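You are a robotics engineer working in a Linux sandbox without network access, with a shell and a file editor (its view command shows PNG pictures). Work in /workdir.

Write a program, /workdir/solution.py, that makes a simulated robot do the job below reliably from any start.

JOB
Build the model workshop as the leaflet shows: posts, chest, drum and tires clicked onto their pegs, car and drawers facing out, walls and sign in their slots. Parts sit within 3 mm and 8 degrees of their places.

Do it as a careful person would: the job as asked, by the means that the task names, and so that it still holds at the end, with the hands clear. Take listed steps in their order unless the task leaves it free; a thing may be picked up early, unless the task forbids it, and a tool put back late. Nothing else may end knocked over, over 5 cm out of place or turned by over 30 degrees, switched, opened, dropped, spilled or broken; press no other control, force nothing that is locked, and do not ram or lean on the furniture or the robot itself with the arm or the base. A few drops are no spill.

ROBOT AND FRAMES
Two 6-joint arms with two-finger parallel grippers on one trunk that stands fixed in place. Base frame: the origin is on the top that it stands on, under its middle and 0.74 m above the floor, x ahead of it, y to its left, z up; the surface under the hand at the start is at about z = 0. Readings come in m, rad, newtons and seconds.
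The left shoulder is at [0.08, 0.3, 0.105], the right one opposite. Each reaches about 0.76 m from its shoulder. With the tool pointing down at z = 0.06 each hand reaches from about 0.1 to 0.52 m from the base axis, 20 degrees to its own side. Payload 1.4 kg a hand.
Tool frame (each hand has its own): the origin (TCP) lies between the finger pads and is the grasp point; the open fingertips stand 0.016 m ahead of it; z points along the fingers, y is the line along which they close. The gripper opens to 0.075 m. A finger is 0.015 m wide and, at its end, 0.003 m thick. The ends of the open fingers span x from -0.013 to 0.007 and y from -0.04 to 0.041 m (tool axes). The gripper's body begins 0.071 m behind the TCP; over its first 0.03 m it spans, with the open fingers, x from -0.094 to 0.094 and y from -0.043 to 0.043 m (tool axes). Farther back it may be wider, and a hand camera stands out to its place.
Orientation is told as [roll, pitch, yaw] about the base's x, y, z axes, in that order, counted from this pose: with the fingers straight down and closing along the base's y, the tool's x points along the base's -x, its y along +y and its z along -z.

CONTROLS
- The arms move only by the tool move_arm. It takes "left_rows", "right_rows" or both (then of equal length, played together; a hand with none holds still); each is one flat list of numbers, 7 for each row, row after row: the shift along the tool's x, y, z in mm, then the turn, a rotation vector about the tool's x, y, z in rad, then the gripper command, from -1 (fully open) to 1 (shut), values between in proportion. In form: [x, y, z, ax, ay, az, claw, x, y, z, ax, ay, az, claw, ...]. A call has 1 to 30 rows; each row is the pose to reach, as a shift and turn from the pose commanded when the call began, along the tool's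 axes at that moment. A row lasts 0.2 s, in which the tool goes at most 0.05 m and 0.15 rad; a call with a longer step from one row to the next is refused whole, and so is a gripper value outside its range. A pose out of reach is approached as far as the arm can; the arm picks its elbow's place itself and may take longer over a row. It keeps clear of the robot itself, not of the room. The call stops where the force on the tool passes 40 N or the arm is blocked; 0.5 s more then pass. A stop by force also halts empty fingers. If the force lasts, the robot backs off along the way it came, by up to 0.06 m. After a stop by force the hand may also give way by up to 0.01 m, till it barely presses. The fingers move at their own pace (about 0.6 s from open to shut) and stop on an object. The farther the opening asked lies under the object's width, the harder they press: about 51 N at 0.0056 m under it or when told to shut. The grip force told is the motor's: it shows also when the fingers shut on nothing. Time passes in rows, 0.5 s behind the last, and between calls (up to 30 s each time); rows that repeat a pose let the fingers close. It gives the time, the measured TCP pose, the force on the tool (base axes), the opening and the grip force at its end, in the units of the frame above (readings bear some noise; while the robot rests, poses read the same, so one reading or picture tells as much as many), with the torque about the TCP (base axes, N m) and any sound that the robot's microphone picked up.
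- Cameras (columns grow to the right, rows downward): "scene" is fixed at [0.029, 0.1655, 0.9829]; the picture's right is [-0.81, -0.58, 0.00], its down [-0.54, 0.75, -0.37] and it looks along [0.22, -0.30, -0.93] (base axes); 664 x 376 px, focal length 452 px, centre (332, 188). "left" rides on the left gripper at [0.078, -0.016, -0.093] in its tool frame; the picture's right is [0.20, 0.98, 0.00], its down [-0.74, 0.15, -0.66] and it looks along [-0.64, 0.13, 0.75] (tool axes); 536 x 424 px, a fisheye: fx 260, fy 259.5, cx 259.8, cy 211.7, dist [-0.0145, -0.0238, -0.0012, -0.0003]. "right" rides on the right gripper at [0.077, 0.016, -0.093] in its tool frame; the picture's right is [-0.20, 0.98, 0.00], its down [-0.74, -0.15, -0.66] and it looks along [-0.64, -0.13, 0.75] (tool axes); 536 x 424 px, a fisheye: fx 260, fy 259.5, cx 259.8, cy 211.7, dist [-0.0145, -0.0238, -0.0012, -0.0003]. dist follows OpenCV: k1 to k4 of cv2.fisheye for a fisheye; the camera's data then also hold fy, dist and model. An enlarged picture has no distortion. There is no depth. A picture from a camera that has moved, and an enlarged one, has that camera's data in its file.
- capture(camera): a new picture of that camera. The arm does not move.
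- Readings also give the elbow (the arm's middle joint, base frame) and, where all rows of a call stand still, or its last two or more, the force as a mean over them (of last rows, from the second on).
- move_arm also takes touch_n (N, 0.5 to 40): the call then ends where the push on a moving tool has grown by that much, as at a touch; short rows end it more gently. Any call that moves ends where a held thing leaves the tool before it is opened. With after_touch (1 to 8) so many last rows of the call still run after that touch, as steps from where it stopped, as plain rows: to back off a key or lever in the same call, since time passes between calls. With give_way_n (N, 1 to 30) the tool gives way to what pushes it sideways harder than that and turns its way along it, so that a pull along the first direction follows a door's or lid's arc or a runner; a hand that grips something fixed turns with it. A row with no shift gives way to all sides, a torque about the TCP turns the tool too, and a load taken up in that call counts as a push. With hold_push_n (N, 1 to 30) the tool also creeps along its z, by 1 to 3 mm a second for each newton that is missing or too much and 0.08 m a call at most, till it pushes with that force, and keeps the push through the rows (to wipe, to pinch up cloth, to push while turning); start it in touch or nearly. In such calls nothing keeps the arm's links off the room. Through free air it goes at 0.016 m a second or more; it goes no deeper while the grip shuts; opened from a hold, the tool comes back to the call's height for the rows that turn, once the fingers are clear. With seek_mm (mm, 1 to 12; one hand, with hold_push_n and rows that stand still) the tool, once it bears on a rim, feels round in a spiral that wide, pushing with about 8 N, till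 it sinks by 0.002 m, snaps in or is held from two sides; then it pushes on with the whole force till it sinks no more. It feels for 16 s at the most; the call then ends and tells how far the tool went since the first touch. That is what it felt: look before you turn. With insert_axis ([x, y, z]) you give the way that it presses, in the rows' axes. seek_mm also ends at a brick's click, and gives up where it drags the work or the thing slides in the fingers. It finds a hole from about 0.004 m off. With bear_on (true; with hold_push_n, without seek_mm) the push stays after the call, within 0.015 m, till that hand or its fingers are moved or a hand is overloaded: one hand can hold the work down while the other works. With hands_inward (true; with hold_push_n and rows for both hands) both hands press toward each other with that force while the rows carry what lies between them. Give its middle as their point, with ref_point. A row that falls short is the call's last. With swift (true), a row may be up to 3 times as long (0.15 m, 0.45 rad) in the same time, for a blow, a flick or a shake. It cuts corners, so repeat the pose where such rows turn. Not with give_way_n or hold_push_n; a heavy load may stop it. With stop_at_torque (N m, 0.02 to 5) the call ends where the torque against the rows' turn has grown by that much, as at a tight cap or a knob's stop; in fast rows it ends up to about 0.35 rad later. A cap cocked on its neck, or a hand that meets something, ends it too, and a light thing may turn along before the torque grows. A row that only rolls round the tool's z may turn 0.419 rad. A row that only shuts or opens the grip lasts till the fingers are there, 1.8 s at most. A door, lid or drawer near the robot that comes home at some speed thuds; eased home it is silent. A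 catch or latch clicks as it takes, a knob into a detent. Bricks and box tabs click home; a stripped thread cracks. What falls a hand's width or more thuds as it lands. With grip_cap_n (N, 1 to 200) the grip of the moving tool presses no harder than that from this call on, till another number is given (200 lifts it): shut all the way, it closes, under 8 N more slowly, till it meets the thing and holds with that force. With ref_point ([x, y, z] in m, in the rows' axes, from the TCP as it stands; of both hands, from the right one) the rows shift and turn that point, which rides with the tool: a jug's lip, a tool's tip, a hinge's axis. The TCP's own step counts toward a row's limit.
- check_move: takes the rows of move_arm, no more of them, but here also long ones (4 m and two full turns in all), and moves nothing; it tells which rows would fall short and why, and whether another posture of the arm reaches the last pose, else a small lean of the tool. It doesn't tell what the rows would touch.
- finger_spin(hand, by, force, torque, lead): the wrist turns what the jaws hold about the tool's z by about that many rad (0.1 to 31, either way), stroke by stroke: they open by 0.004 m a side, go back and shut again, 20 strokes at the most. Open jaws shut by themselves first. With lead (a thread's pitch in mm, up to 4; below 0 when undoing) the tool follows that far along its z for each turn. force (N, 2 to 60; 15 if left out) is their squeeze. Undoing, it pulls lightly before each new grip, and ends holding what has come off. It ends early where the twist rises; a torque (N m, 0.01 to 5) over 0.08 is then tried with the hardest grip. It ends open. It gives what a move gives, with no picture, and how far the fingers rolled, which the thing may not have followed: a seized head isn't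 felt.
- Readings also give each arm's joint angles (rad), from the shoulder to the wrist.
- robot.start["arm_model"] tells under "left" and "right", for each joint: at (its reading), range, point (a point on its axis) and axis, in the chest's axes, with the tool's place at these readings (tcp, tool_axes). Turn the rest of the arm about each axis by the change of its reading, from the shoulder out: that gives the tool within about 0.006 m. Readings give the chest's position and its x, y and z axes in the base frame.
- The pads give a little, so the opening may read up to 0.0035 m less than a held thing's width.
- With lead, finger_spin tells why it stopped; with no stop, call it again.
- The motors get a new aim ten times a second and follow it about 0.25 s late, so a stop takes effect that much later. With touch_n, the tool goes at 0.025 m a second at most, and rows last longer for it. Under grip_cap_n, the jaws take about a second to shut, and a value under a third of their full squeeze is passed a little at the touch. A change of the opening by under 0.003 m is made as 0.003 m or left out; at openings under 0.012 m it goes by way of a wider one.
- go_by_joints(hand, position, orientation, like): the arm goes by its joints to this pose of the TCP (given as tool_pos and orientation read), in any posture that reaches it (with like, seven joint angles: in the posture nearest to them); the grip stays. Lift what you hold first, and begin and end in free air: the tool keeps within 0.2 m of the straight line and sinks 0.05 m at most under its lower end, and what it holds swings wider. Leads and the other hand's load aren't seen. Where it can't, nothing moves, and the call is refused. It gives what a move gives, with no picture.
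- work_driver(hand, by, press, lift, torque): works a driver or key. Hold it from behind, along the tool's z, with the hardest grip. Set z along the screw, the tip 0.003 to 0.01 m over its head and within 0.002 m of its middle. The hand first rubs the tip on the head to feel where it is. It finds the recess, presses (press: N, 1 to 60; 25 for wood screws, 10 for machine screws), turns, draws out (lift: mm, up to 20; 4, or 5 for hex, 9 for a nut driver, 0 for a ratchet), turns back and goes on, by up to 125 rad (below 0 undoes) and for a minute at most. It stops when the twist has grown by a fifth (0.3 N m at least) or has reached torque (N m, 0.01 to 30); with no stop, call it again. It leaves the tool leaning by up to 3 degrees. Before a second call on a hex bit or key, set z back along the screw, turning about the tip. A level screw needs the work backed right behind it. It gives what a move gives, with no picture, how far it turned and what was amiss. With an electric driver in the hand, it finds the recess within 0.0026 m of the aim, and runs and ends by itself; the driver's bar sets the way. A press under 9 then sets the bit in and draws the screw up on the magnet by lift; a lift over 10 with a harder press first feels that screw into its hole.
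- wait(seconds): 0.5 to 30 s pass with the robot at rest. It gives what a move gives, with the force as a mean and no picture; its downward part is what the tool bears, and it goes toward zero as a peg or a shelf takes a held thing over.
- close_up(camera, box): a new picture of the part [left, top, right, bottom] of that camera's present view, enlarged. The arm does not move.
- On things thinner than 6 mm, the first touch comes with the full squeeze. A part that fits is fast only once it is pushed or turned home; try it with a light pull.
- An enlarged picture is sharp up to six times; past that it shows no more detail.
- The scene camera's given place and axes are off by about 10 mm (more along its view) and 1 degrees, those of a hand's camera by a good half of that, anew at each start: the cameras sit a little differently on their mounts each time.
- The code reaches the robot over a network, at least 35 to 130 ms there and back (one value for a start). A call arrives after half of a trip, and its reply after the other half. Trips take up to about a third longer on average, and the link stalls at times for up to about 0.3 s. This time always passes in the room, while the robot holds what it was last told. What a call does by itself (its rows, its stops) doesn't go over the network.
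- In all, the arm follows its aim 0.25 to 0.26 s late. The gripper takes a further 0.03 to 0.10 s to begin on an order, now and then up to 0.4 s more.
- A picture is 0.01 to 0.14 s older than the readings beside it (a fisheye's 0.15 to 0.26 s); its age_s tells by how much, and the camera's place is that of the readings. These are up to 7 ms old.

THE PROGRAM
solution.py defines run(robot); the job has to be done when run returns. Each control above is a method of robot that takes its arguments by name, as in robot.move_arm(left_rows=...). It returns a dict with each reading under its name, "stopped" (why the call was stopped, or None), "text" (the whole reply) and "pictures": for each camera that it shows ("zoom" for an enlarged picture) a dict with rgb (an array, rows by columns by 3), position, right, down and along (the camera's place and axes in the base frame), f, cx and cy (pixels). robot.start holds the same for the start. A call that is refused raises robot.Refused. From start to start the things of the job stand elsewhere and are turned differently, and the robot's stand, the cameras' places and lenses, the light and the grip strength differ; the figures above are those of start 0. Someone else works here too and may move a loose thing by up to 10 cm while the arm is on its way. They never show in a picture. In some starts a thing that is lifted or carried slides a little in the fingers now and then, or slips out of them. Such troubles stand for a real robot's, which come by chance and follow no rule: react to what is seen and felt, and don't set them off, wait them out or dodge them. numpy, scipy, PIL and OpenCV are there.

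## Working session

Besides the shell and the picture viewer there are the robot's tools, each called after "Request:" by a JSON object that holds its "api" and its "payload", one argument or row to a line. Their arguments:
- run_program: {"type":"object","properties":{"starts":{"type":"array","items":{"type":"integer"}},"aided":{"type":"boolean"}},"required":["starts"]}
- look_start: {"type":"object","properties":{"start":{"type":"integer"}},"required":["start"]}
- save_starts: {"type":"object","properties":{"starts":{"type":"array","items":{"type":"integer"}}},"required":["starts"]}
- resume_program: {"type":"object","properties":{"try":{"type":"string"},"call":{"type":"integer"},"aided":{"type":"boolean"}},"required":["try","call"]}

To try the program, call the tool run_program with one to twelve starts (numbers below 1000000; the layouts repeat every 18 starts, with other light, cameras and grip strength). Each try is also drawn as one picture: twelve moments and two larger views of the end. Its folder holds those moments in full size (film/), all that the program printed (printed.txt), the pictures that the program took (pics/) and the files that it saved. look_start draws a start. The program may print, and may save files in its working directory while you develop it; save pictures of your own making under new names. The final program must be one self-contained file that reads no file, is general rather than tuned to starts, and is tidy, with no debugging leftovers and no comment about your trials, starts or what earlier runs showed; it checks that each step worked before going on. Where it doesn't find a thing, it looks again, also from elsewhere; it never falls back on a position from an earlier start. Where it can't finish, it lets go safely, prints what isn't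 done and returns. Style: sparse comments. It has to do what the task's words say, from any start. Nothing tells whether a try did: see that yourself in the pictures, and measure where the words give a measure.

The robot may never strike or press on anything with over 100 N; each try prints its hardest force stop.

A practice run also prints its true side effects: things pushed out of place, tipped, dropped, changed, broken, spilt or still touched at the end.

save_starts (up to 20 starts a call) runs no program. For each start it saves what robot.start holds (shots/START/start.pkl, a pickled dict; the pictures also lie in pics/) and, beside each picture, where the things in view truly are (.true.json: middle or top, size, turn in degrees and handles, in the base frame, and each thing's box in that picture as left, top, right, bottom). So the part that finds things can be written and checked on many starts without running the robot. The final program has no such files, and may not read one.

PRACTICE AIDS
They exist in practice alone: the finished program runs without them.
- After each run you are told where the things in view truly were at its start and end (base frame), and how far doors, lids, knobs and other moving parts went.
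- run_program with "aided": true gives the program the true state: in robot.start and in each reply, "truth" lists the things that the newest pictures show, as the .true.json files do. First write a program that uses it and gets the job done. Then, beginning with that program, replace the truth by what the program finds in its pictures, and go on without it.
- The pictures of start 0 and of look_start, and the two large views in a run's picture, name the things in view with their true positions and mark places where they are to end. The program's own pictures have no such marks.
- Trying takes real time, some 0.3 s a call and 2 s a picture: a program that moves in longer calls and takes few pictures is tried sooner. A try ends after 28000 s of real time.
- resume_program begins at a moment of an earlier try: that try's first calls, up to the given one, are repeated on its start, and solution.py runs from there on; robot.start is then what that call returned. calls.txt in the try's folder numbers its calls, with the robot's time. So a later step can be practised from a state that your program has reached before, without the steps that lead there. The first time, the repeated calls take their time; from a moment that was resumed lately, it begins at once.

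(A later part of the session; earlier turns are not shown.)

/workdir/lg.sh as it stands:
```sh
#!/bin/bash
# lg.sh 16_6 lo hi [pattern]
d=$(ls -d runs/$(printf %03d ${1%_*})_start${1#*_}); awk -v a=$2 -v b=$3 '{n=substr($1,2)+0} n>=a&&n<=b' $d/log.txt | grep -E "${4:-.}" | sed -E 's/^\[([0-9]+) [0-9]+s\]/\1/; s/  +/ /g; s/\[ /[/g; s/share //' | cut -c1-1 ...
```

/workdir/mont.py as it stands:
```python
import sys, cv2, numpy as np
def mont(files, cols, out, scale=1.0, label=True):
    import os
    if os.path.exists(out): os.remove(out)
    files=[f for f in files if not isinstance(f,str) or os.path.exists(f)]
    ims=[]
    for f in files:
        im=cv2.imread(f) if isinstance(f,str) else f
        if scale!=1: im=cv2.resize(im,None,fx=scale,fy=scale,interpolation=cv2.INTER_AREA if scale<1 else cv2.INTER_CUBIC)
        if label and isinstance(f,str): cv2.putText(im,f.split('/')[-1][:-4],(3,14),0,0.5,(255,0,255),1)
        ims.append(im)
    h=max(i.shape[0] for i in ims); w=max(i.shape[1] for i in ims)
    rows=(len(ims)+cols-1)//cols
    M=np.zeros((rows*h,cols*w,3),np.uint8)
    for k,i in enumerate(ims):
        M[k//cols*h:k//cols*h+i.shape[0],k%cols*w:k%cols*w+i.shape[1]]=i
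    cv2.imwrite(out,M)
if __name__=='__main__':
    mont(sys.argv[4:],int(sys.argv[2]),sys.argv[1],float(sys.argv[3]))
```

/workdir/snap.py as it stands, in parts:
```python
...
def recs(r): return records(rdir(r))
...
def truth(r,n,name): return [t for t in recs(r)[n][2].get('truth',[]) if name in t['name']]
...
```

View /workdir/runs/018_start26/film.png

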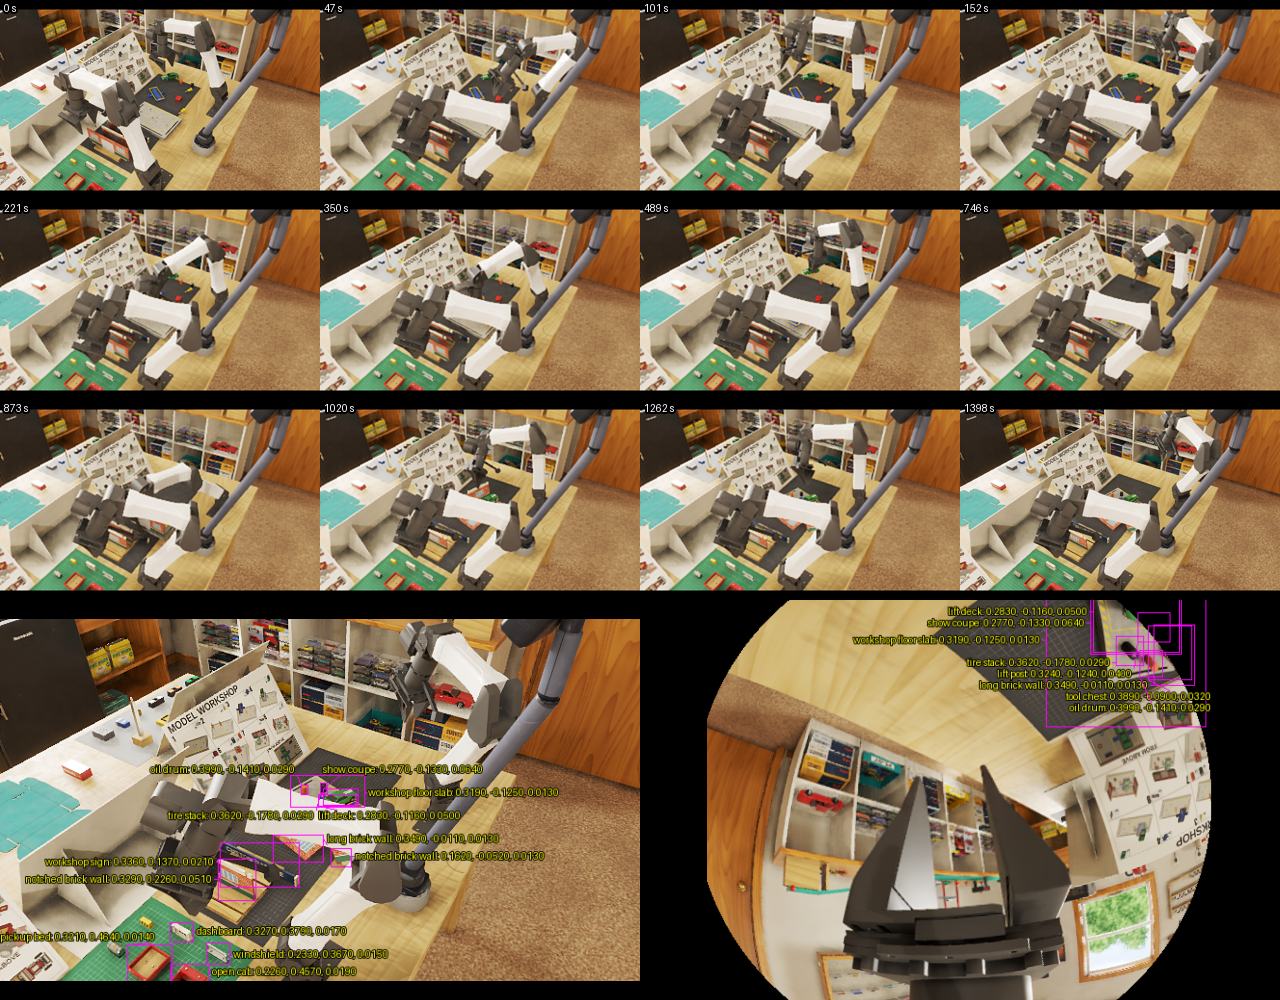

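```bash
cd /workdir && cat ov.py; ./py ov.py 4 18_26:540-612; cat > t44.py <<'E'
from snap import *
r='18_26'
for n in (540,550,551,555,558,569,580,587,591,595,605,609,612):
    print(n,[(t['name'][:8],t['centre'],t['yaw'],t['tilt']) for k in ('slab','coupe','long','notched') for t in truth(r,n,k)])
E
./py t44.py
```

```text
import sys,glob
from mont import mont
fs=[]
for a in sys.argv[2:]:
    d,_,pat=a.partition(':');r=glob.glob(f'runs/{d.split("_")[0].zfill(3)}_start{d.split("_")[1]}')[0]
    al=sorted(glob.glob(r+'/o*.jpg'))
    if pat and pat[0].isdigit():
        for p in pat.split(','):
            lo,_,hi=p.partition('-');fs+=[f for f in al if int(lo)<=int(f.split('/')[-1][1:5])<=int(hi or lo)]
    else: fs+=[f for f in al if pat in f]
cols=int(sys.argv[1]);mont(fs,cols,'v/a.png',min(1,1900/cols/536),False);print(len(fs))
22
540 [('workshop', [0.286, -0.005, 0.013], 1.0, 0), ('show cou', [0.248, -0.002, 0.065], -89.0, 0), ('long bri', [0.285, 0.066, 0.053], 1.0, 0), ('notched ', [0.329, 0.226, 0.051], 4.0, 0), ('notched ', [0.179, -0.013, 0.062], 90.0, 0)]
550 [('workshop', [0.286, -0.005, 0.013], 1.0, 0), ('show cou', [0.248, -0.002, 0.065], -89.0, 0), ('long bri', [0.285, 0.07, 0.053], 1.0, 5), ('notched ', [0.329, 0.226, 0.051], 4.0, 0), ('notched ', [0.179, -0.005, 0.062], 91.0, 1)]
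551 [('workshop', [0.286, -0.005, 0.013], 1.0, 0), ('show cou', [0.248, -0.002, 0.065], -89.0, 0), ('long bri', [0.285, 0.07, 0.053], 1.0, 5), ('notched ', [0.329, 0.226, 0.051], 4.0, 0), ('notched ', [0.179, -0.005, 0.062], 91.0, 1)]
555 [('workshop', [0.286, -0.005, 0.013], 1.0, 0), ('show cou', [0.248, -0.002, 0.065], -89.0, 0), ('long bri', [0.285, 0.07, 0.053], 1.0, 5), ('notched ', [0.329, 0.226, 0.051], 4.0, 0), ('notched ', [0.296, -0.14, 0.118], 104.0, 12)]
558 [('workshop', [0.286, -0.005, 0.013], 1.0, 0), ('show cou', [0.248, -0.002, 0.065], -89.0, 0), ('long bri', [0.285, 0.07, 0.053], 1.0, 5), ('notched ', [0.329, 0.226, 0.051], 4.0, 0), ('notched ', [0.178, -0.011, 0.065], 90.0, 3)]
569 [('workshop', [0.286, -0.005, 0.013], 1.0, 0), ('show cou', [0.248, -0.002, 0.065], -89.0, 0), ('long bri', [0.285, 0.07, 0.053], 1.0, 5), ('notched ', [0.329, 0.226, 0.051], 4.0, 0), ('notched ', [0.176, -0.011, 0.059], 91.0, 4)]
580 [('workshop', [0.286, -0.005, 0.013], 1.0, 0), ('show cou', [0.248, -0.002, 0.065], -89.0, 0), ('long bri', [0.285, 0.069, 0.053], 1.0, 5), ('notched ', [0.329, 0.226, 0.051], 4.0, 0), ('notched ', [0.177, -0.01, 0.058], 91.0, 5)]
587 [('workshop', [0.286, -0.005, 0.013], 1.0, 0), ('show cou', [0.248, -0.002, 0.065], -89.0, 0), ('long bri', [0.285, 0.07, 0.053], 1.0, 5), ('notched ', [0.329, 0.226, 0.051], 4.0, 0), ('notched ', [0.176, -0.023, 0.059], 90.0, 8)]
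591 [('workshop', [0.286, -0.005, 0.013], 1.0, 0), ('show cou', [0.248, -0.002, 0.065], -89.0, 0), ('long bri', [0.285, 0.07, 0.053], 1.0, 5), ('notched ', [0.329, 0.226, 0.051], 4.0, 0), ('notched ', [0.275, -0.013, 0.185], -149.0, 87)]
595 [('workshop', [0.286, -0.005, 0.013], 1.0, 0), ('show cou', [0.248, -0.002, 0.065], -89.0, 0), ('long bri', [0.285, 0.07, 0.053], 1.0, 5), ('notched ', [0.329, 0.226, 0.051], 4.0, 0), ('notched ', [0.176, -0.014, 0.061], 91.0, 1)]
605 [('workshop', [0.286, -0.005, 0.013], 1.0, 0), ('show cou', [0.248, -0.002, 0.065], -89.0, 0), ('long bri', [0.285, 0.07, 0.053], 1.0, 5), ('notched ', [0.329, 0.226, 0.051], 4.0, 0), ('notched ', [0.176, -0.012, 0.058], 91.0, 5)]
609 [('workshop', [0.342, -0.151, 0.013], 0.0, 0), ('show cou', [0.301, -0.148, 0.065], -90.0, 0), ('long bri', [0.341, -0.08, 0.053], 0.0, 0), ('notched ', [0.329, 0.226, 0.051], 4.0, 0), ('notched ', [0.27, -0.156, 0.131], 90.0, 23)]
612 [('workshop', [0.341, -0.128, 0.059], 0.0, 37), ('show cou', [0.307, -0.091, 0.096], -90.0, 43), ('long bri', [0.341, -0.041, 0.044], 0.0, 48), ('notched ', [0.329, 0.226, 0.051], 4.0, 0), ('notched ', [0.374, -0.033, 0.145], -101.0, 77)]
```

View /workdir/v/a.png

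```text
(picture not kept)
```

```bash
cd /workdir && cat src/b_arm.py src/e_motion.py
```

```text
# ---------------------------------------------------------------- the arms' geometry (the left mirrors the right)

DOWN = np.diag([-1.0, 1, -1])
MIRROR = np.diag([1.0, -1, 1, 1])
BASE = np.array([0.06, -0.3, 0.105])
SHOULDER, LINKS, KINK = 0.02, np.array([0.264, 0.2522, 0.074]), 0.2401
WRIST_TO_TCP = np.array([0.044, 0, 0.1663])
Q_LOW = np.array([-1.7, -1.2, 0.45, -1.45, 0.45, -2.02])
Q_HIGH = np.array([2.0, 1.95, 2.75, 1.51, 2.69, 2.02])
OPEN = 0.075
TABLE = 0.002
FAR = 0.04
# A finger's back edge and thickness (mm) at stations along the tool's z; its front edge is straight.
FINGER_Z = (-66, -54, -52, -46, -33, -13, -8, 16)
FINGER_BACK = (-94, -94, -87, -67, -47, -27.5, -23.6, -5)
FINGER_THICK = (23, 23, 23, 22, 16.5, 8.6, 6.7, 3)
FINGER_FRONT = 6.5


def side(hand):
    return 1 if hand == "right" else -1


def chain(hand, Q):
    """The tool's pose, and the shoulder, elbow, wrist joints and wrist motor, for joint angles Q."""
    Q = np.asarray(Q, float)
    pitch = np.cumsum(Q[..., 1:4], -1) - [0, KINK, 0]
    steps = np.stack([np.sin(pitch), 0 * pitch, np.cos(pitch)], -1) * LINKS[:, None]
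    steps = np.concatenate([0 * steps[..., :1, :] + [SHOULDER, 0, 0], steps], -2)
    swivel = about(2, Q[..., 0])
    joints = BASE + np.cumsum(steps, -2) @ np.swapaxes(swivel, -1, -2)
    wrist = swivel @ about(1, pitch[..., 2] - np.pi)
    R = wrist @ about(0, np.pi / 2 - Q[..., 4]) @ about(2, -Q[..., 5]) @ DOWN
    T = pose(R, joints[..., 3, :] + R @ WRIST_TO_TCP)
    joints = np.concatenate([joints, joints[..., 3:, :] + 0.072 * wrist[..., None, :, 0]], -2)
    return (T, joints) if hand == "right" else (MIRROR @ T @ MIRROR, joints * [1, -1, 1])


def forward(hand, Q):
    return chain(hand, Q)[0]


def inverse(hand, T):
    """Joint angles for tool poses; the elbow comes out straight for those beyond reach."""
    T = T if hand == "right" else MIRROR @ T @ MIRROR
    W = T[..., :3, 3] - T[..., :3, :3] @ WRIST_TO_TCP - BASE
    q1 = np.arctan2(W[..., 1], W[..., 0])
    N = about(2, -q1) @ T[..., :3, :3] @ DOWN
    lean = np.arctan2(N[..., 0, 2], N[..., 2, 2])
    out = norm(W[..., :2]) - SHOULDER + LINKS[2] * np.sin(lean)
    up = W[..., 2] + LINKS[2] * np.cos(lean)
    a, b = LINKS[:2]
    bend = np.arccos(np.clip((out ** 2 + up ** 2 - a * a - b * b) / (2 * a * b), -1, 1))
    q2 = np.arctan2(out, up) - np.arctan2(b * np.sin(bend), a + b * np.cos(bend))
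    q5 = np.arcsin(np.clip(N[..., 1, 2], -1, 1)) + np.pi / 2
    return np.stack([q1, q2, bend + KINK, lean + np.pi - q2 - bend - KINK, q5,
                     np.arctan2(-N[..., 1, 0], N[..., 1, 1])], -1)


def finger_points():
    """Points on a finger; y counts outward from its pad."""
    points = []
    for z in (16, 12.5, 9, 5, 1, -3, -8, -13, -19, -26, -33, -40, -46, -54, -66):
        back, thick = np.interp(z, FINGER_Z, FINGER_BACK), np.interp(z, FINGER_Z, FINGER_THICK)
        n = int((FINGER_FRONT - back) / (5 if z > -10 else 11)) + 2
        points += [(x, y, z) for x in np.linspace(back, FINGER_FRONT, n) for y in (0, thick)]
    return np.array(points) * MM


FINGER = finger_points()


def hand_balls(hand, opening, stride=1):
    """Balls that cover the hand, as rows of x, y, z and radius in the tool's frame."""
    finger = np.c_[FINGER + [0, opening / 2, 0], np.full(len(FINGER), (stride - 1) * MM)][::stride]
    plate = [(x, y, -76, 14) for x in (-82, -57, -31, -6) for y in (-32, -11, 11, 32)]
    motor = [(-44, 0, z, 34) for z in (-105, -130, -155, -175)] + [(-83, y, -99, 15) for y in (-6, 6)]
    camera = [(x, side(hand) * (x + 15) * 0.17, -122 + (x + 15) * 0.12, 9) for x in range(0, 70, 12)]
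    camera.append((88, side(hand) * 18, -107, 17))
    return np.vstack([finger, finger * [1, -1, 1, 1], np.array(plate + motor + camera) * MM])


def arm_balls(joints):
    """Balls that cover the links, for rows of joint places."""
    stations = [(0, 0.6, 55), (0, 0.8, 55), (1, 0, 60), (1, 0.2, 75), (1, 0.4, 70), (1, 0.6, 60), (1, 0.8, 55),
                (2, 0, 52), (2, 0.5, 48), (3, 0, 45), (3, 0.5, 42), (3, 1, 46)]
    k, part, radius = np.array(stations).T
    a, b = joints[..., k.astype(int), :], joints[..., k.astype(int) + 1, :]
    return a + (b - a) * part[:, None], radius * MM


def least_gap(P, radii, blocks, floor):
    """For each row of balls, its least distance from the blocks and the floor, up to FAR."""
    gaps = np.minimum((P[..., 2] - radii - floor).min(1), FAR)
    rows, r = np.repeat(np.arange(len(P)), P.shape[1]), np.tile(radii, len(P))
    P = P.reshape(-1, 3)
    lo, hi = (P - (r + FAR)[:, None]).T.copy(), (P + (r + FAR)[:, None]).T.copy()
    least, most = lo.min(1), hi.max(1)
    for b in blocks:
        if (b.hi > least).all() and (b.lo < most).all():
            near = np.flatnonzero((lo[2] < b.hi[2]) & (lo[1] < b.hi[1]) & (hi[1] > b.lo[1])
                                  & (lo[0] < b.hi[0]) & (hi[0] > b.lo[0]))
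            np.minimum.at(gaps, rows[near], b.gap(P[near]) - r[near])
    return gaps


def between(a, b, step=0.025):
    return np.linspace(a, b, int(np.abs(b - a).max() / step) + 2)


def route(start, goal, gaps, margin, rng):
    """Joint waypoints that keep the margin, or less of it near the ends; None if none are found."""
    ends = np.array([start, goal])
    slack = gaps(ends) - 1.5 * MM

    def free(a, b):
        Q = between(a, b)
        need = np.minimum(margin, (slack + 0.03 * np.maximum(norm(Q[:, None] - ends) - 0.1, 0)).min(1))
        return all((gaps(Q[k::3]) >= need[k::3]).all() for k in range(min(3, len(Q))))

    def shorten(path):
        kept = [0]
        while kept[-1] < len(path) - 1:
            i = kept[-1]
            kept.append(next(j for j in range(len(path) - 1, i, -1) if j == i + 1 or free(path[i], path[j])))
        return [path[i] for i in kept]

    if free(start, goal):
        return [start, goal]
    for back, up in ((0.1, 0), (0.2, 0), (0.15, 0.15), (0.35, 0), (0.3, 0.3), (0.55, 0.1)):
        a, b = np.clip(ends - [0, back, up, -up, 0, 0], Q_LOW, Q_HIGH - 0.05)
        if free(start, a) and free(b, goal) and free(a, b):
            return shorten([start, a, b, goal])
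    trees = [([start], [0]), ([goal], [0])]
    lo, hi = np.maximum(ends.min(0) - 0.8, Q_LOW + 0.05), np.minimum(ends.max(0) + 0.8, Q_HIGH - 0.05)
    for k in range(700):
        target, tips = rng.uniform(lo, hi), []
        for nodes, parents in trees[::1 if k % 2 else -1]:
            i = norm(np.array(nodes) - target).argmin()
            if not tips:
                target = nodes[i] + unit(target - nodes[i]) * rng.uniform(0.1, 0.7)
            if not free(nodes[i], target):
                break
            nodes.append(target)
            parents.append(i)
            tips.append(i)
        if len(tips) == 2:
            halves = []
            for nodes, parents in trees:
                line = [len(nodes) - 1]
                while line[-1]:
                    line.append(parents[line[-1]])
                halves.append([nodes[i] for i in line])
            return shorten(halves[0][::-1] + halves[1][1:])
    return None


# ---------------------------------------------------------------- moving and looking

def camera_pose(picture):
    U, _, V = np.linalg.svd(np.array([picture["right"], picture["down"], picture["along"]]).T)
    return pose(U @ V, picture["position"])


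class Arm:
    """One arm. Its poses are true ones: the readings, corrected by the calibration."""

    def __init__(self, cell, hand):
        self.cell, self.robot, self.hand = cell, cell.robot, hand
        self.offsets, self.drift = np.zeros(6), np.eye(4)
        self.opening, self.held, self.index = OPEN, None, None
        self.read(self.robot.start)
        picture = self.robot.start["pictures"][hand]
        self.mount = self.given_mount = inv(self.reading) @ camera_pose(picture)
        self.lens, self.home = View(picture, np.eye(4)), self.q

    def read(self, reply):
        roll, pitch, yaw = reply[self.hand + "_orientation"]
        self.reading = pose(about(2, yaw) @ about(1, pitch) @ about(0, roll) @ DOWN, reply[self.hand + "_tool_pos"])
        self.width = reply[self.hand + "_width"]
        self.force = np.array(reply[self.hand + "_contact_force"])

    @property
    def q(self):
        return inverse(self.hand, self.reading) + self.offsets

    @property
    def T(self):
        return self.forward(self.q)

    def chain(self, Q):
        T, joints = chain(self.hand, Q)
        return self.drift @ T, apply(self.drift, joints)

    def forward(self, Q):
        return self.chain(Q)[0]

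    def inverse(self, T):
        return inverse(self.hand, inv(self.drift) @ T)

    def room(self, Q):
        """How far the joints stay from their limits."""
        return np.minimum(Q - self.offsets - Q_LOW, Q_HIGH - Q + self.offsets).min(-1)

    def gaps(self, Q, opening=None, load=None, blocks=None):
        """The least distance of the arm, and of the load's points (tool frame), from what is in the way."""
        balls = hand_balls(self.hand, self.opening if opening is None else opening)
        if load is not None:
            balls = np.vstack([balls, np.c_[load, np.zeros(len(load))]])
        T, joints = self.chain(Q)
        links, radii = arm_balls(joints)
        P = np.concatenate([apply_all(T, balls[:, :3]), links], 1)
        blocks = self.cell.blocks(self) if blocks is None else blocks
        tips = np.r_[balls[:, 2] > 0, np.zeros(len(radii))]
        upper_arm = joints[:, :1] + (joints[:, 1:2] - joints[:, :1]) * np.linspace(0.1, 0.5, 5)[:, None]
        own = norm(upper_arm - (T @ self.mount)[:, None, :3, 3] + 0.015 * (T @ self.mount)[:, None, :3, 2]).min(1) - 0.062
        return np.minimum(least_gap(P, np.r_[balls[:, 3], radii], blocks, TABLE - 8 * MM * tips), own)

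    def load(self):
        return None if self.held is None else apply(self.held.local, self.held.kind.skin)

    def blocks(self, q=None, opening=None):
        """This arm as it stands in the other's way."""
        T, joints = self.chain(self.q if q is None else q)
        half, s = (opening or self.opening) / 2 / MM, side(self.hand)
        out = [Block(*extents, T) for extents in (
            ((-28, 7), half + 9, (-13, 16)), ((-60, 7), half + 20, (-42, -13)), ((-94, 7), half + 23, (-66, -42)),
            ((-96, 8), 46, (-200, -62)), ((8, 105), (-2 * s, 35 * s), (-131, -90)))]
        for a, b, half in zip(joints, joints[1:], (45, 60, 40, 40)):
            out.append(Block(half, half, (-35, norm(b - a) / MM + 35), pose(swing(EZ, b - a), a)))
        return out

    def play(self, poses, **options):
        """One call through these true poses."""
        claw = float(np.clip(1 - 2 * self.opening / OPEN, -1, 1))
        told = forward(self.hand, self.inverse(np.array(poses)) - self.offsets)
        rows = [[*(D[:3, 3] / MM), *rotvec(D[:3, :3]), claw] for D in inv(self.reading) @ told]
        return self.call(rows, **options)

    def call(self, rows, **options):
        reply = self.robot.move_arm(**{self.hand + "_rows": [float(v) for v in np.ravel(rows)]}, **options)
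        self.cell.hear(reply)
        return reply

    def follow(self, path):
        """Goes along joint waypoints, easing in and out of each call."""
        Q = np.vstack([between(a, b, 0.01)[1:] for a, b in zip(path, path[1:])])
        while len(Q):
            Q = np.vstack([between(self.q, Q[0], 0.01), Q[1:]])
            T = self.forward(Q)
            turns = np.arccos(np.clip(((T[1:, :3, :3] * T[:-1, :3, :3]).sum((1, 2)) - 1) / 2, -1, 1))
            cost = np.maximum.reduce([norm(np.diff(T[:, :3, 3], axis=0)) / 0.035, turns / 0.12,
                                      np.abs(np.diff(Q, axis=0)).max(1) / 0.13])
            s = np.r_[0, np.cumsum(cost + 1e-9)]
            last = np.searchsorted(s, 23, "right") - 1
            n = int(s[last]) + 3
            speed = np.minimum(np.minimum(np.arange(1, n + 1), np.arange(n, 0, -1)), 2.5)
            at = np.cumsum(speed) / speed.sum() * s[last]
            rows = np.stack([np.interp(at, s, column) for column in Q.T], 1)
            reply = self.play(self.forward(np.vstack([rows, rows[-1]])))
            if reply["stopped"] or norm(self.T[:3, 3] - T[last, :3, 3]) > 0.02:
                raise Trouble(f"the {self.hand} arm was held up on its way")
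            Q = Q[last + 1:]

    def way(self, q, margin=0.018):
        blocks, load = self.cell.blocks(self), self.load()
        return route(self.q, q, lambda Q: self.gaps(Q, load=load, blocks=blocks), margin, self.cell.rng)

    def travel(self, q):
        path = self.room(q) > 0 and (self.way(q) or self.way(q, 0.008))
        if not path:
            raise Trouble(f"no free way for the {self.hand} arm")
        self.follow(path)

    def slide(self, T, step=0.012, rest=1, **options):
        """Goes straight to the pose."""
        start = self.T
        d = delta(start, T)
        n = int(min(max(norm(d[:3]) / step, norm(d[3:]) / 0.08), 26)) + 1
        reply = self.play([nudge(start, d * min(k / n, 1)) for k in range(1, n + rest + 1)], **options)
        if reply["stopped"] and not options:
            raise Trouble(f"the {self.hand} hand ran into something")
        if "out of reach" in reply["text"] and norm(self.T[:3, 3] - T[:3, 3]) > 3 * MM:
            raise Trouble(f"the {self.hand} hand fell short")
        return reply

    def settle(self, T, points=(0, 0, 0), tolerance=0.7 * MM, tries=4):
        """Corrects the pose till it is right at these points of the tool's frame."""
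        for k in range(tries):
            miss = norm((apply(self.T, points) - apply(T, points)) * [1, 1, 0.6]).max()
            if miss < tolerance * (1 + 0.1 * k) and norm(delta(self.T, T)[3:]) < 0.6 * DEG:
                return
            self.slide(T)

    def grip(self, opening, rows=4, **options):
        self.opening = opening
        return self.play([self.T] * rows, **options)

    def press(self, force, rows=10, sway=np.zeros(3), **options):
        """Bears straight down; with a sway, it rubs to and fro meanwhile."""
        poses = [shift(*(sway * np.sin(k * np.pi / 7))) @ self.T for k in range(rows)]
        return self.play(poses, hold_push_n=force, insert_axis=(-self.T[2, :3]).tolist(), **options)

    def view(self, points=None, least=90):
        """A new picture from the hand, enlarged on these points."""
        if points is None:
            picture = self.robot.capture(camera=self.hand)["pictures"][self.hand]
        else:
            uv = self.lens.project(apply(inv(self.T @ self.mount), points))
            lo, hi = np.clip([uv.min(0), uv.max(0)], 0, self.lens.size * [1, 0.78])
            half = np.clip((hi - lo).max(), least, 330) / 2
            middle = np.clip((lo + hi) / 2, half + [35, 0], self.lens.size - half - [50, 0])
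            frame = [int(round(v)) for v in np.r_[middle - half, middle + half]]
            picture = self.robot.close_up(camera=self.hand, box=frame)["pictures"]["zoom"]
        q = inverse(self.hand, camera_pose(picture) @ inv(self.given_mount))
        view = View(picture, self.forward(q + self.offsets) @ self.mount)
        view.arm, view.q, view.width = self, q, self.width
        return view

    def vantages(self, target, distance, cost, count=1, margin=0.025, owner=None, blocks=None):
        """Joint angles from which the camera has a free view of the target, cheapest first.

        cost takes the camera poses and the joint angles."""
        rng, n = self.cell.rng, 5000
        R = about(2, rng.uniform(-np.pi, np.pi, n)) @ about(1, rng.uniform(-0.7, 0.6, n))
        R = R @ about(0, rng.uniform(-0.7, 0.7, n)) @ DOWN
        up = rng.uniform(0.15, 0.5, n)
        sight = np.c_[np.zeros(n), -np.sin(up), np.cos(up)] * rng.uniform(*distance, (n, 1))
        T = pose(R, target - (R @ apply(self.mount, sight)[..., None])[..., 0])
        Q = self.inverse(T)
        ok = self.room(Q) > 0.03
        Q, eyes = Q[ok], T[ok] @ self.mount
        order = np.argsort(cost(eyes, Q))
        blocks = self.cell.blocks(self) if blocks is None else blocks
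        screens = [b for b in blocks if b.gap(target) > 2 * MM
                   and not (b.owner and (b.owner in ("unknown", owner) or b.owner.astray))]
        found = []
        for batch in np.array_split(order, len(order) // 60 + 1):
            if len(found) >= count or not len(batch):
                break
            line = target + (eyes[batch, None, :3, 3] - target) * np.linspace(0.04, 0.8, 40)[:, None]
            clear = least_gap(line, np.zeros(40), screens, -1) > 3 * MM
            found += list(Q[batch][clear & (self.gaps(Q[batch], load=self.load(), blocks=blocks) > margin)])
        return np.array(found[:count]).reshape(-1, 6)

    def effort(self, Q):
        return np.abs(Q - self.q).max(-1)
```

```bash
cd /workdir && ./lg.sh 18_6 450 480 | grep -v "   miss"; echo; ./lg.sh 18_11 640 668| grep -v "   miss"; echo; ./lg.sh 18_13 372 440| grep -v "   miss" | head -40; cat > t44.py <<'E'
from snap import *
for r,n0,name in (('18_6',467,'long'),('18_11',656,'long'),('18_13',386,'chest')):
  for n in range(n0-2,n0+3):
    nm,k,x=recs(r)[n];h='left' if 'left_rows' in k else 'right'
    print(r,n,nm,len(k.get(h+'_rows',[]))//7,x.get('clock'),x.get(h+'_tool_pos'),x.get(h+'_width'),x.get(h+'_gripper_force'),(x.get('stopped') or '')[:20],[(t['centre'],t['yaw'],t['tilt']) for t in truth(r,n,name)])
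E
./py t44.py
```

```text
450 SOUND snap
450 pushed 14 True [2.5 2.5 14.6]
451 HOME drum 0
452 opened [-0.48 -0.12 -1.43 0.11 0.03 0.12] [1. -0.8 2. ]
455 slab 0.96 n 653 [2.01 0.56 1.31 0.03 -0.08 -0.13]
456 look car 0.81 n 640 [-1.16 -0.26 0.03 -0.39 -0.34 0.01]
456 inspected car 1.2 0.5
456 ==== long wall left seat 0.2 (0, 28) (0, 28) tilt 12
459 look long wall 0.81 n 223 [-0.02 -0.08 0.46 0.69 0.06 -0.19]
465 shut 4.3 [0.41 0.02 -0.81 0.15 -0.04 0.04]
467 STOP stopped in row 8 (left hand): the held thing left the tool; the commanded pose is now the 
467 SOUND thud
467 TROUBLE the long wall slipped out of the hand
469 none long wall 0.00 n 0 [0.328 0.34 0.052]
469 ==== stuck long wall
469 ==== side wall left seat 0.2 (1, 28) (1, 28) tilt 12
471 look side wall 0.93 n 271 [1.61 0.55 -0.12 0.47 -0.29 -0.12]
474 shut 4.3 [0.47 0.37 0.11 -0.18 -0.38 -0.28]
477 gauge side wall 0.96 n 212 [0.06 -0.08 0.95 -0.74 0.1 -0.08]
478 slab 0.96 n 819 [-0.65 -0.76 -1.24 -0.31 -0.19 -0.07]
478 miss [-8.99 2. 24.51 -9. 3.64 23.88] [0.18 0.33 0.86] [-2.7 1.8 -1.2]

640 pushed 22 False [1.1 1.8 22.5]
641 pushed 30 False [-1.2 1.5 29.3]
642 pushed 30 False [-0.7 2.6 32.7]
643 SOUND snap
643 HOME drum 1
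644 opened [-2.42 -2.62 -1.49 -1.07 0.54 0.11] [-1.4 -2.5 0. ]
647 slab 0.86 n 726 [1.56 -0.23 -0.11 -0.17 -0.08 -0.01]
648 look car 0.73 n 506 [-0.05 1. 0.22 -0.78 0.91 -0.14]
648 inspected car 1.2 1.2
648 ==== long wall left hand 7.6 (7, 22) (8, 23) tilt 52
651 look long wall 0.77 n 250 [0.83 0.67 -1.18 -0.52 0.12 0.45]
655 shut 4.2 [-0.26 0.15 -0.76 -0.01 -0.01 -0.02]
656 STOP stopped in row 6 (left hand): the held thing left the tool; the commanded pose is now the 
656 TROUBLE the long wall slipped out of the hand
658 first long wall 0.97 n 407 [240]
658 identified long wall 240 [0.313 0.257 0.051] [-0.005 0.006 1. ] [0.995 0.103 -0.005]
658 ==== long wall left hand 7.7 (8, 22) (7, 23) tilt 58
660 look long wall 0.81 n 255 [1.61 -0.24 -0.71 -0.52 0.02 0.12]
664 shut 4.2 [0.87 0.17 0.45 -0.07 0.08 -0.09]
667 gauge long wall 0.92 n 427 [-0.83 0.03 -2.92 -0.06 -0.67 0.13]

372 light
372 miss [0.81 0.2 0. 0.81 0.2 0. ] [-0.11 -0.51 -0.21] [-0.2 0. 3. ]
373 gauge car 0.65 n 418 [0.1 -0.08 0.58 0.31 -0.47 -0.04]
374 slab 1.00 n 858 [0.4 -0.2 -0.41 0.02 -0.02 -0.06]
374 eased
374 miss [0.82 -0.07 -0.17 0.82 -0.07 -0.17] [0.34 -0.83 -0.14] [-0.2 0. 3. ]
374 HOME car 0
375 opened [-0.18 0.19 -1.64 0.1 -0.12 -0.09] [2.5 2.4 1.4]
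377 slab 0.99 n 776 [-0.29 -0.33 0.21 -0.04 -0.13 0.03]
378 look car 0.77 n 447 [-0.07 1.07 1.21 2.52 1.43 0.31]
378 inspected car 1.0 2.0
378 ==== chest right spot 6.9 (3, 12) (3, 12) tilt 18
380 look chest 0.87 n 258 [1.37 -0.49 1.18 0.97 1.38 0.3 ]
384 shut 33.1 [-0.34 -0.12 0.11 -0.25 -0.17 0.12]
386 STOP stopped in row 15 (right hand): the held thing left the tool; the commanded pose is now th
386 TROUBLE the chest slipped out of the hand
388 none chest 0.00 n 0 [0.317 -0.338 0.01 ]
390 spots chest [[0.348, -0.305, 0.014]]
392 first chest 0.81 n 260 [91, 91, 93, 131]
394 more chest 0.87 n 379 [335, 187, 184]
394 identified chest 335 [0.349 -0.303 0.009] [0.012 0.999 -0.043] [-0.862 0.508 0.012]
394 ==== chest right spot 6.5 (3, 15) (3, 15) tilt 0
396 look chest 0.89 n 431 [-0.05 -1.48 0.95 -0.69 -0.39 0.59]
400 shut 33.1 [0.5 -0.03 -0.19 -0.17 0.01 0.41]
403 gauge chest 0.86 n 357 [-1.39 0.29 -0.32 0.61 -1.55 0.65]
406 opened [0. -0.58 0. -0. -0. -0.11] [-2.3 -0.2 1.4]
408 look chest 0.73 n 345 [-0.52 -0.89 0.72 -0.39 0.1 0.54]
408 ==== chest right spot 4.1 (2, 38) (2, 36) tilt 36
411 look chest 0.77 n 466 [-0.82 1.11 -0.82 -1.48 0.1 0.39]
415 shut 33.1 [1.3 -0.17 1.34 0.1 0.02 0.16]
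418 gauge chest 0.80 n 514 [0.31 -0.24 -0.18 1.17 -0.1 1.15]
424 opened [-0.19 -3.3 -4.15 -1.68 -0.12 0.34] [0. 0.4 -0.2]
426 look chest 0.63 n 355 [0.57 -2.08 3.44 -1.02 -0.07 -1.35]
426 ==== chest right seat 0.0 (0, 30) (0, 30) tilt 0
428 look chest 0.45 n 311 [3.15 -2.03 -5.32 0.15 -1.71 0.48]
435 shut 15.1 [-0.52 -0.06 -0.71 0.08 0.05 -0.27]
438 gauge chest 0.68 n 211 [0.62 -0.27 -0.9 -0.32 3.37 -0.03]
439 slab 0.98 n 622 [-0.58 0.42 -0.45 -0.12 0.19 0.2 ]
439 miss [2.61 1.44 21.45 2.57 1.39 22.6 ] [0.02 -3.3 -0.16] [-1.7 -2.8 -0.9]
18_6 465 move_arm 5 767.7 [0.3388, 0.402, 0.0874] 0.0043 55.6  [([0.338, 0.402, 0.051], 1.0, 1)]
18_6 466 move_arm 6 769.5 [0.3396, 0.4017, 0.1224] 0.0043 55.8  [([0.338, 0.401, 0.086], 1.0, 1)]
18_6 467 move_arm 25 772.1 [0.3182, 0.3396, 0.2756] 0.0 41.0 stopped in row 8 (le [([0.338, 0.381, 0.051], 1.0, 31)]
18_6 468 move_arm 8 774.3 [0.3023, 0.3402, 0.1595] 0.0 41.1  [([0.338, 0.381, 0.051], 1.0, 31)]
18_6 469 close_up 0 None None None None  [([0.338, 0.381, 0.051], 1.0, 31)]
18_11 654 move_arm 2 1098.5 [0.2718, 0.2507, 0.0842] 0.0144 0.0  [([0.322, 0.258, 0.051], 6.0, 0)]
18_11 655 move_arm 5 1100.3 [0.2717, 0.251, 0.0845] 0.0042 56.1  [([0.322, 0.258, 0.051], 6.0, 0)]
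18_11 656 move_arm 6 1101.8 [0.273, 0.2496, 0.1225] 0.0 38.6 stopped in row 6 (le [([0.312, 0.257, 0.051], 6.0, 0)]
18_11 657 move_arm 22 1106.9 [0.3138, 0.3124, 0.1522] 0.0 39.0  [([0.312, 0.257, 0.051], 6.0, 0)]
18_11 658 close_up 0 None None None None  [([0.312, 0.257, 0.051], 6.0, 0)]
18_13 384 move_arm 5 665.3 [0.488, -0.2031, 0.0248] 0.0331 60.0  [([0.485, -0.207, 0.01], 65.0, 90)]
18_13 385 move_arm 7 667.4 [0.4912, -0.2029, 0.0648] 0.0331 60.1  [([0.488, -0.206, 0.049], 65.0, 90)]
18_13 386 move_arm 15 670.8 [0.3171, -0.3413, 0.0662] 0.0 46.3 stopped in row 15 (r [([0.347, -0.301, 0.01], -30.0, 90)]
18_13 387 move_arm 5 672.4 [0.3069, -0.3448, 0.1056] 0.0 45.6  [([0.347, -0.301, 0.01], -30.0, 90)]
18_13 388 close_up 0 None None None None  [([0.347, -0.301, 0.01], -30.0, 90)]
```

```bash
cd /workdir && ./py ov.py 5 18_13:392-450 && python3 -c "
import cv2;i=cv2.imread('v/a.png');cv2.imwrite('v/a.png',cv2.resize(i,None,fx=0.8,fy=0.8,interpolation=cv2.INTER_AREA))"; ./lg.sh 18_13 765 826 | grep -v "   miss" | head -40;  ./lg.sh 18_13 0 120 sign;  ./lg.sh 18_13 0 120 chest
```

```text
15
765 look side wall 0.73 n 370 [-0.62 -0.47 -0.57 -0.36 0.96 0.09]
765 inspected side wall 0.6 1.0
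767 slab 0.96 n 551 [-0.58 0.32 -0.54 -0.27 0.74 0.12]
768 look car 0.71 n 521 [0.87 0.09 0.28 2.23 -0.52 0.55]
768 inspected car 0.9 2.4
768 ==== sign right seat 0.1 (0, 29) (0, 29) tilt 6
770 look sign 0.65 n 165 [-3.05 4.26 0.66 2.6 0.39 -3.55]
776 shut 0.0 [-0.04 -0.28 -0.31 0.04 -0.23 -0.22]
777 TROUBLE the grip on the sign is amiss
780 none sign 0.00 n 0 [0.39 -0.216 0.016]
782 spots sign []
799 spots sign [[0.251, 0.151, 0.014], [0.249, 0.078, 0.014]]
801 first sign 0.62 n 127 [45]
801 identified sign 45 [0.243 -0.018 0.017] [0.018 0.01 1. ] [0.009 1. 0.018]
801 ==== sign left seat 0.2 (1, 28) (1, 28) tilt 12
804 look sign 0.48 n 95 [-5.44 -1.47 -0.21 0.34 1.06 -1.09]
809 shut 0.0 [-0.19 -0.45 -0.29 0.03 -0.06 -0.01]
810 TROUBLE the grip on the sign is amiss
814 first sign 0.63 n 155 [56]
814 identified sign 56 [0.232 0.025 0.016] [-0.024 0.039 0.999] [0.012 1. -0.024]
814 ==== sign right seat 0.7 (3, 28) (3, 28) tilt 12
816 look sign 0.50 n 79 [1.34 2.53 0.04 -0.41 -0.65 0.65]
823 shut 0.0 [-0.35 -0.03 -0.63 -0.11 -0.01 0.23]
824 TROUBLE the grip on the sign is amiss
68 none sign 0.00 n 0 [0.379 0.131 0.021]
68 spots sign [[0.342, -0.227, 0.014], [0.234, 0.172, 0.014], [0.234, 0.056, 0.014]]
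70 none sign 0.00 n 0 [0.235 0.097 0.018]
73 none sign 0.00 n 0 [0.258 -0.003 0.018]
75 first sign 0.53 n 103 [-48, -35, -12, 25]
77 more sign 0.34 n 97 [7, -15]
80 more sign 0.46 n 86 [19, -46]
82 more sign 0.53 n 99 [42]
82 identified sign 42 [0.393 -0.22 0.015] [-0.01 0.025 1. ] [0.997 0.081 -0.01 ]
86 spots chest [[0.481, -0.192, 0.014], [0.485, -0.226, 0.014]]
88 first chest 0.81 n 197 [67, 72, 73, 100]
90 more chest 0.80 n 161 [181, 135, 133, 122, 122]
90 identified chest 181 [0.485 -0.208 0.01 ] [-0.014 1. -0.002] [0.433 0.901 -0.014]
```

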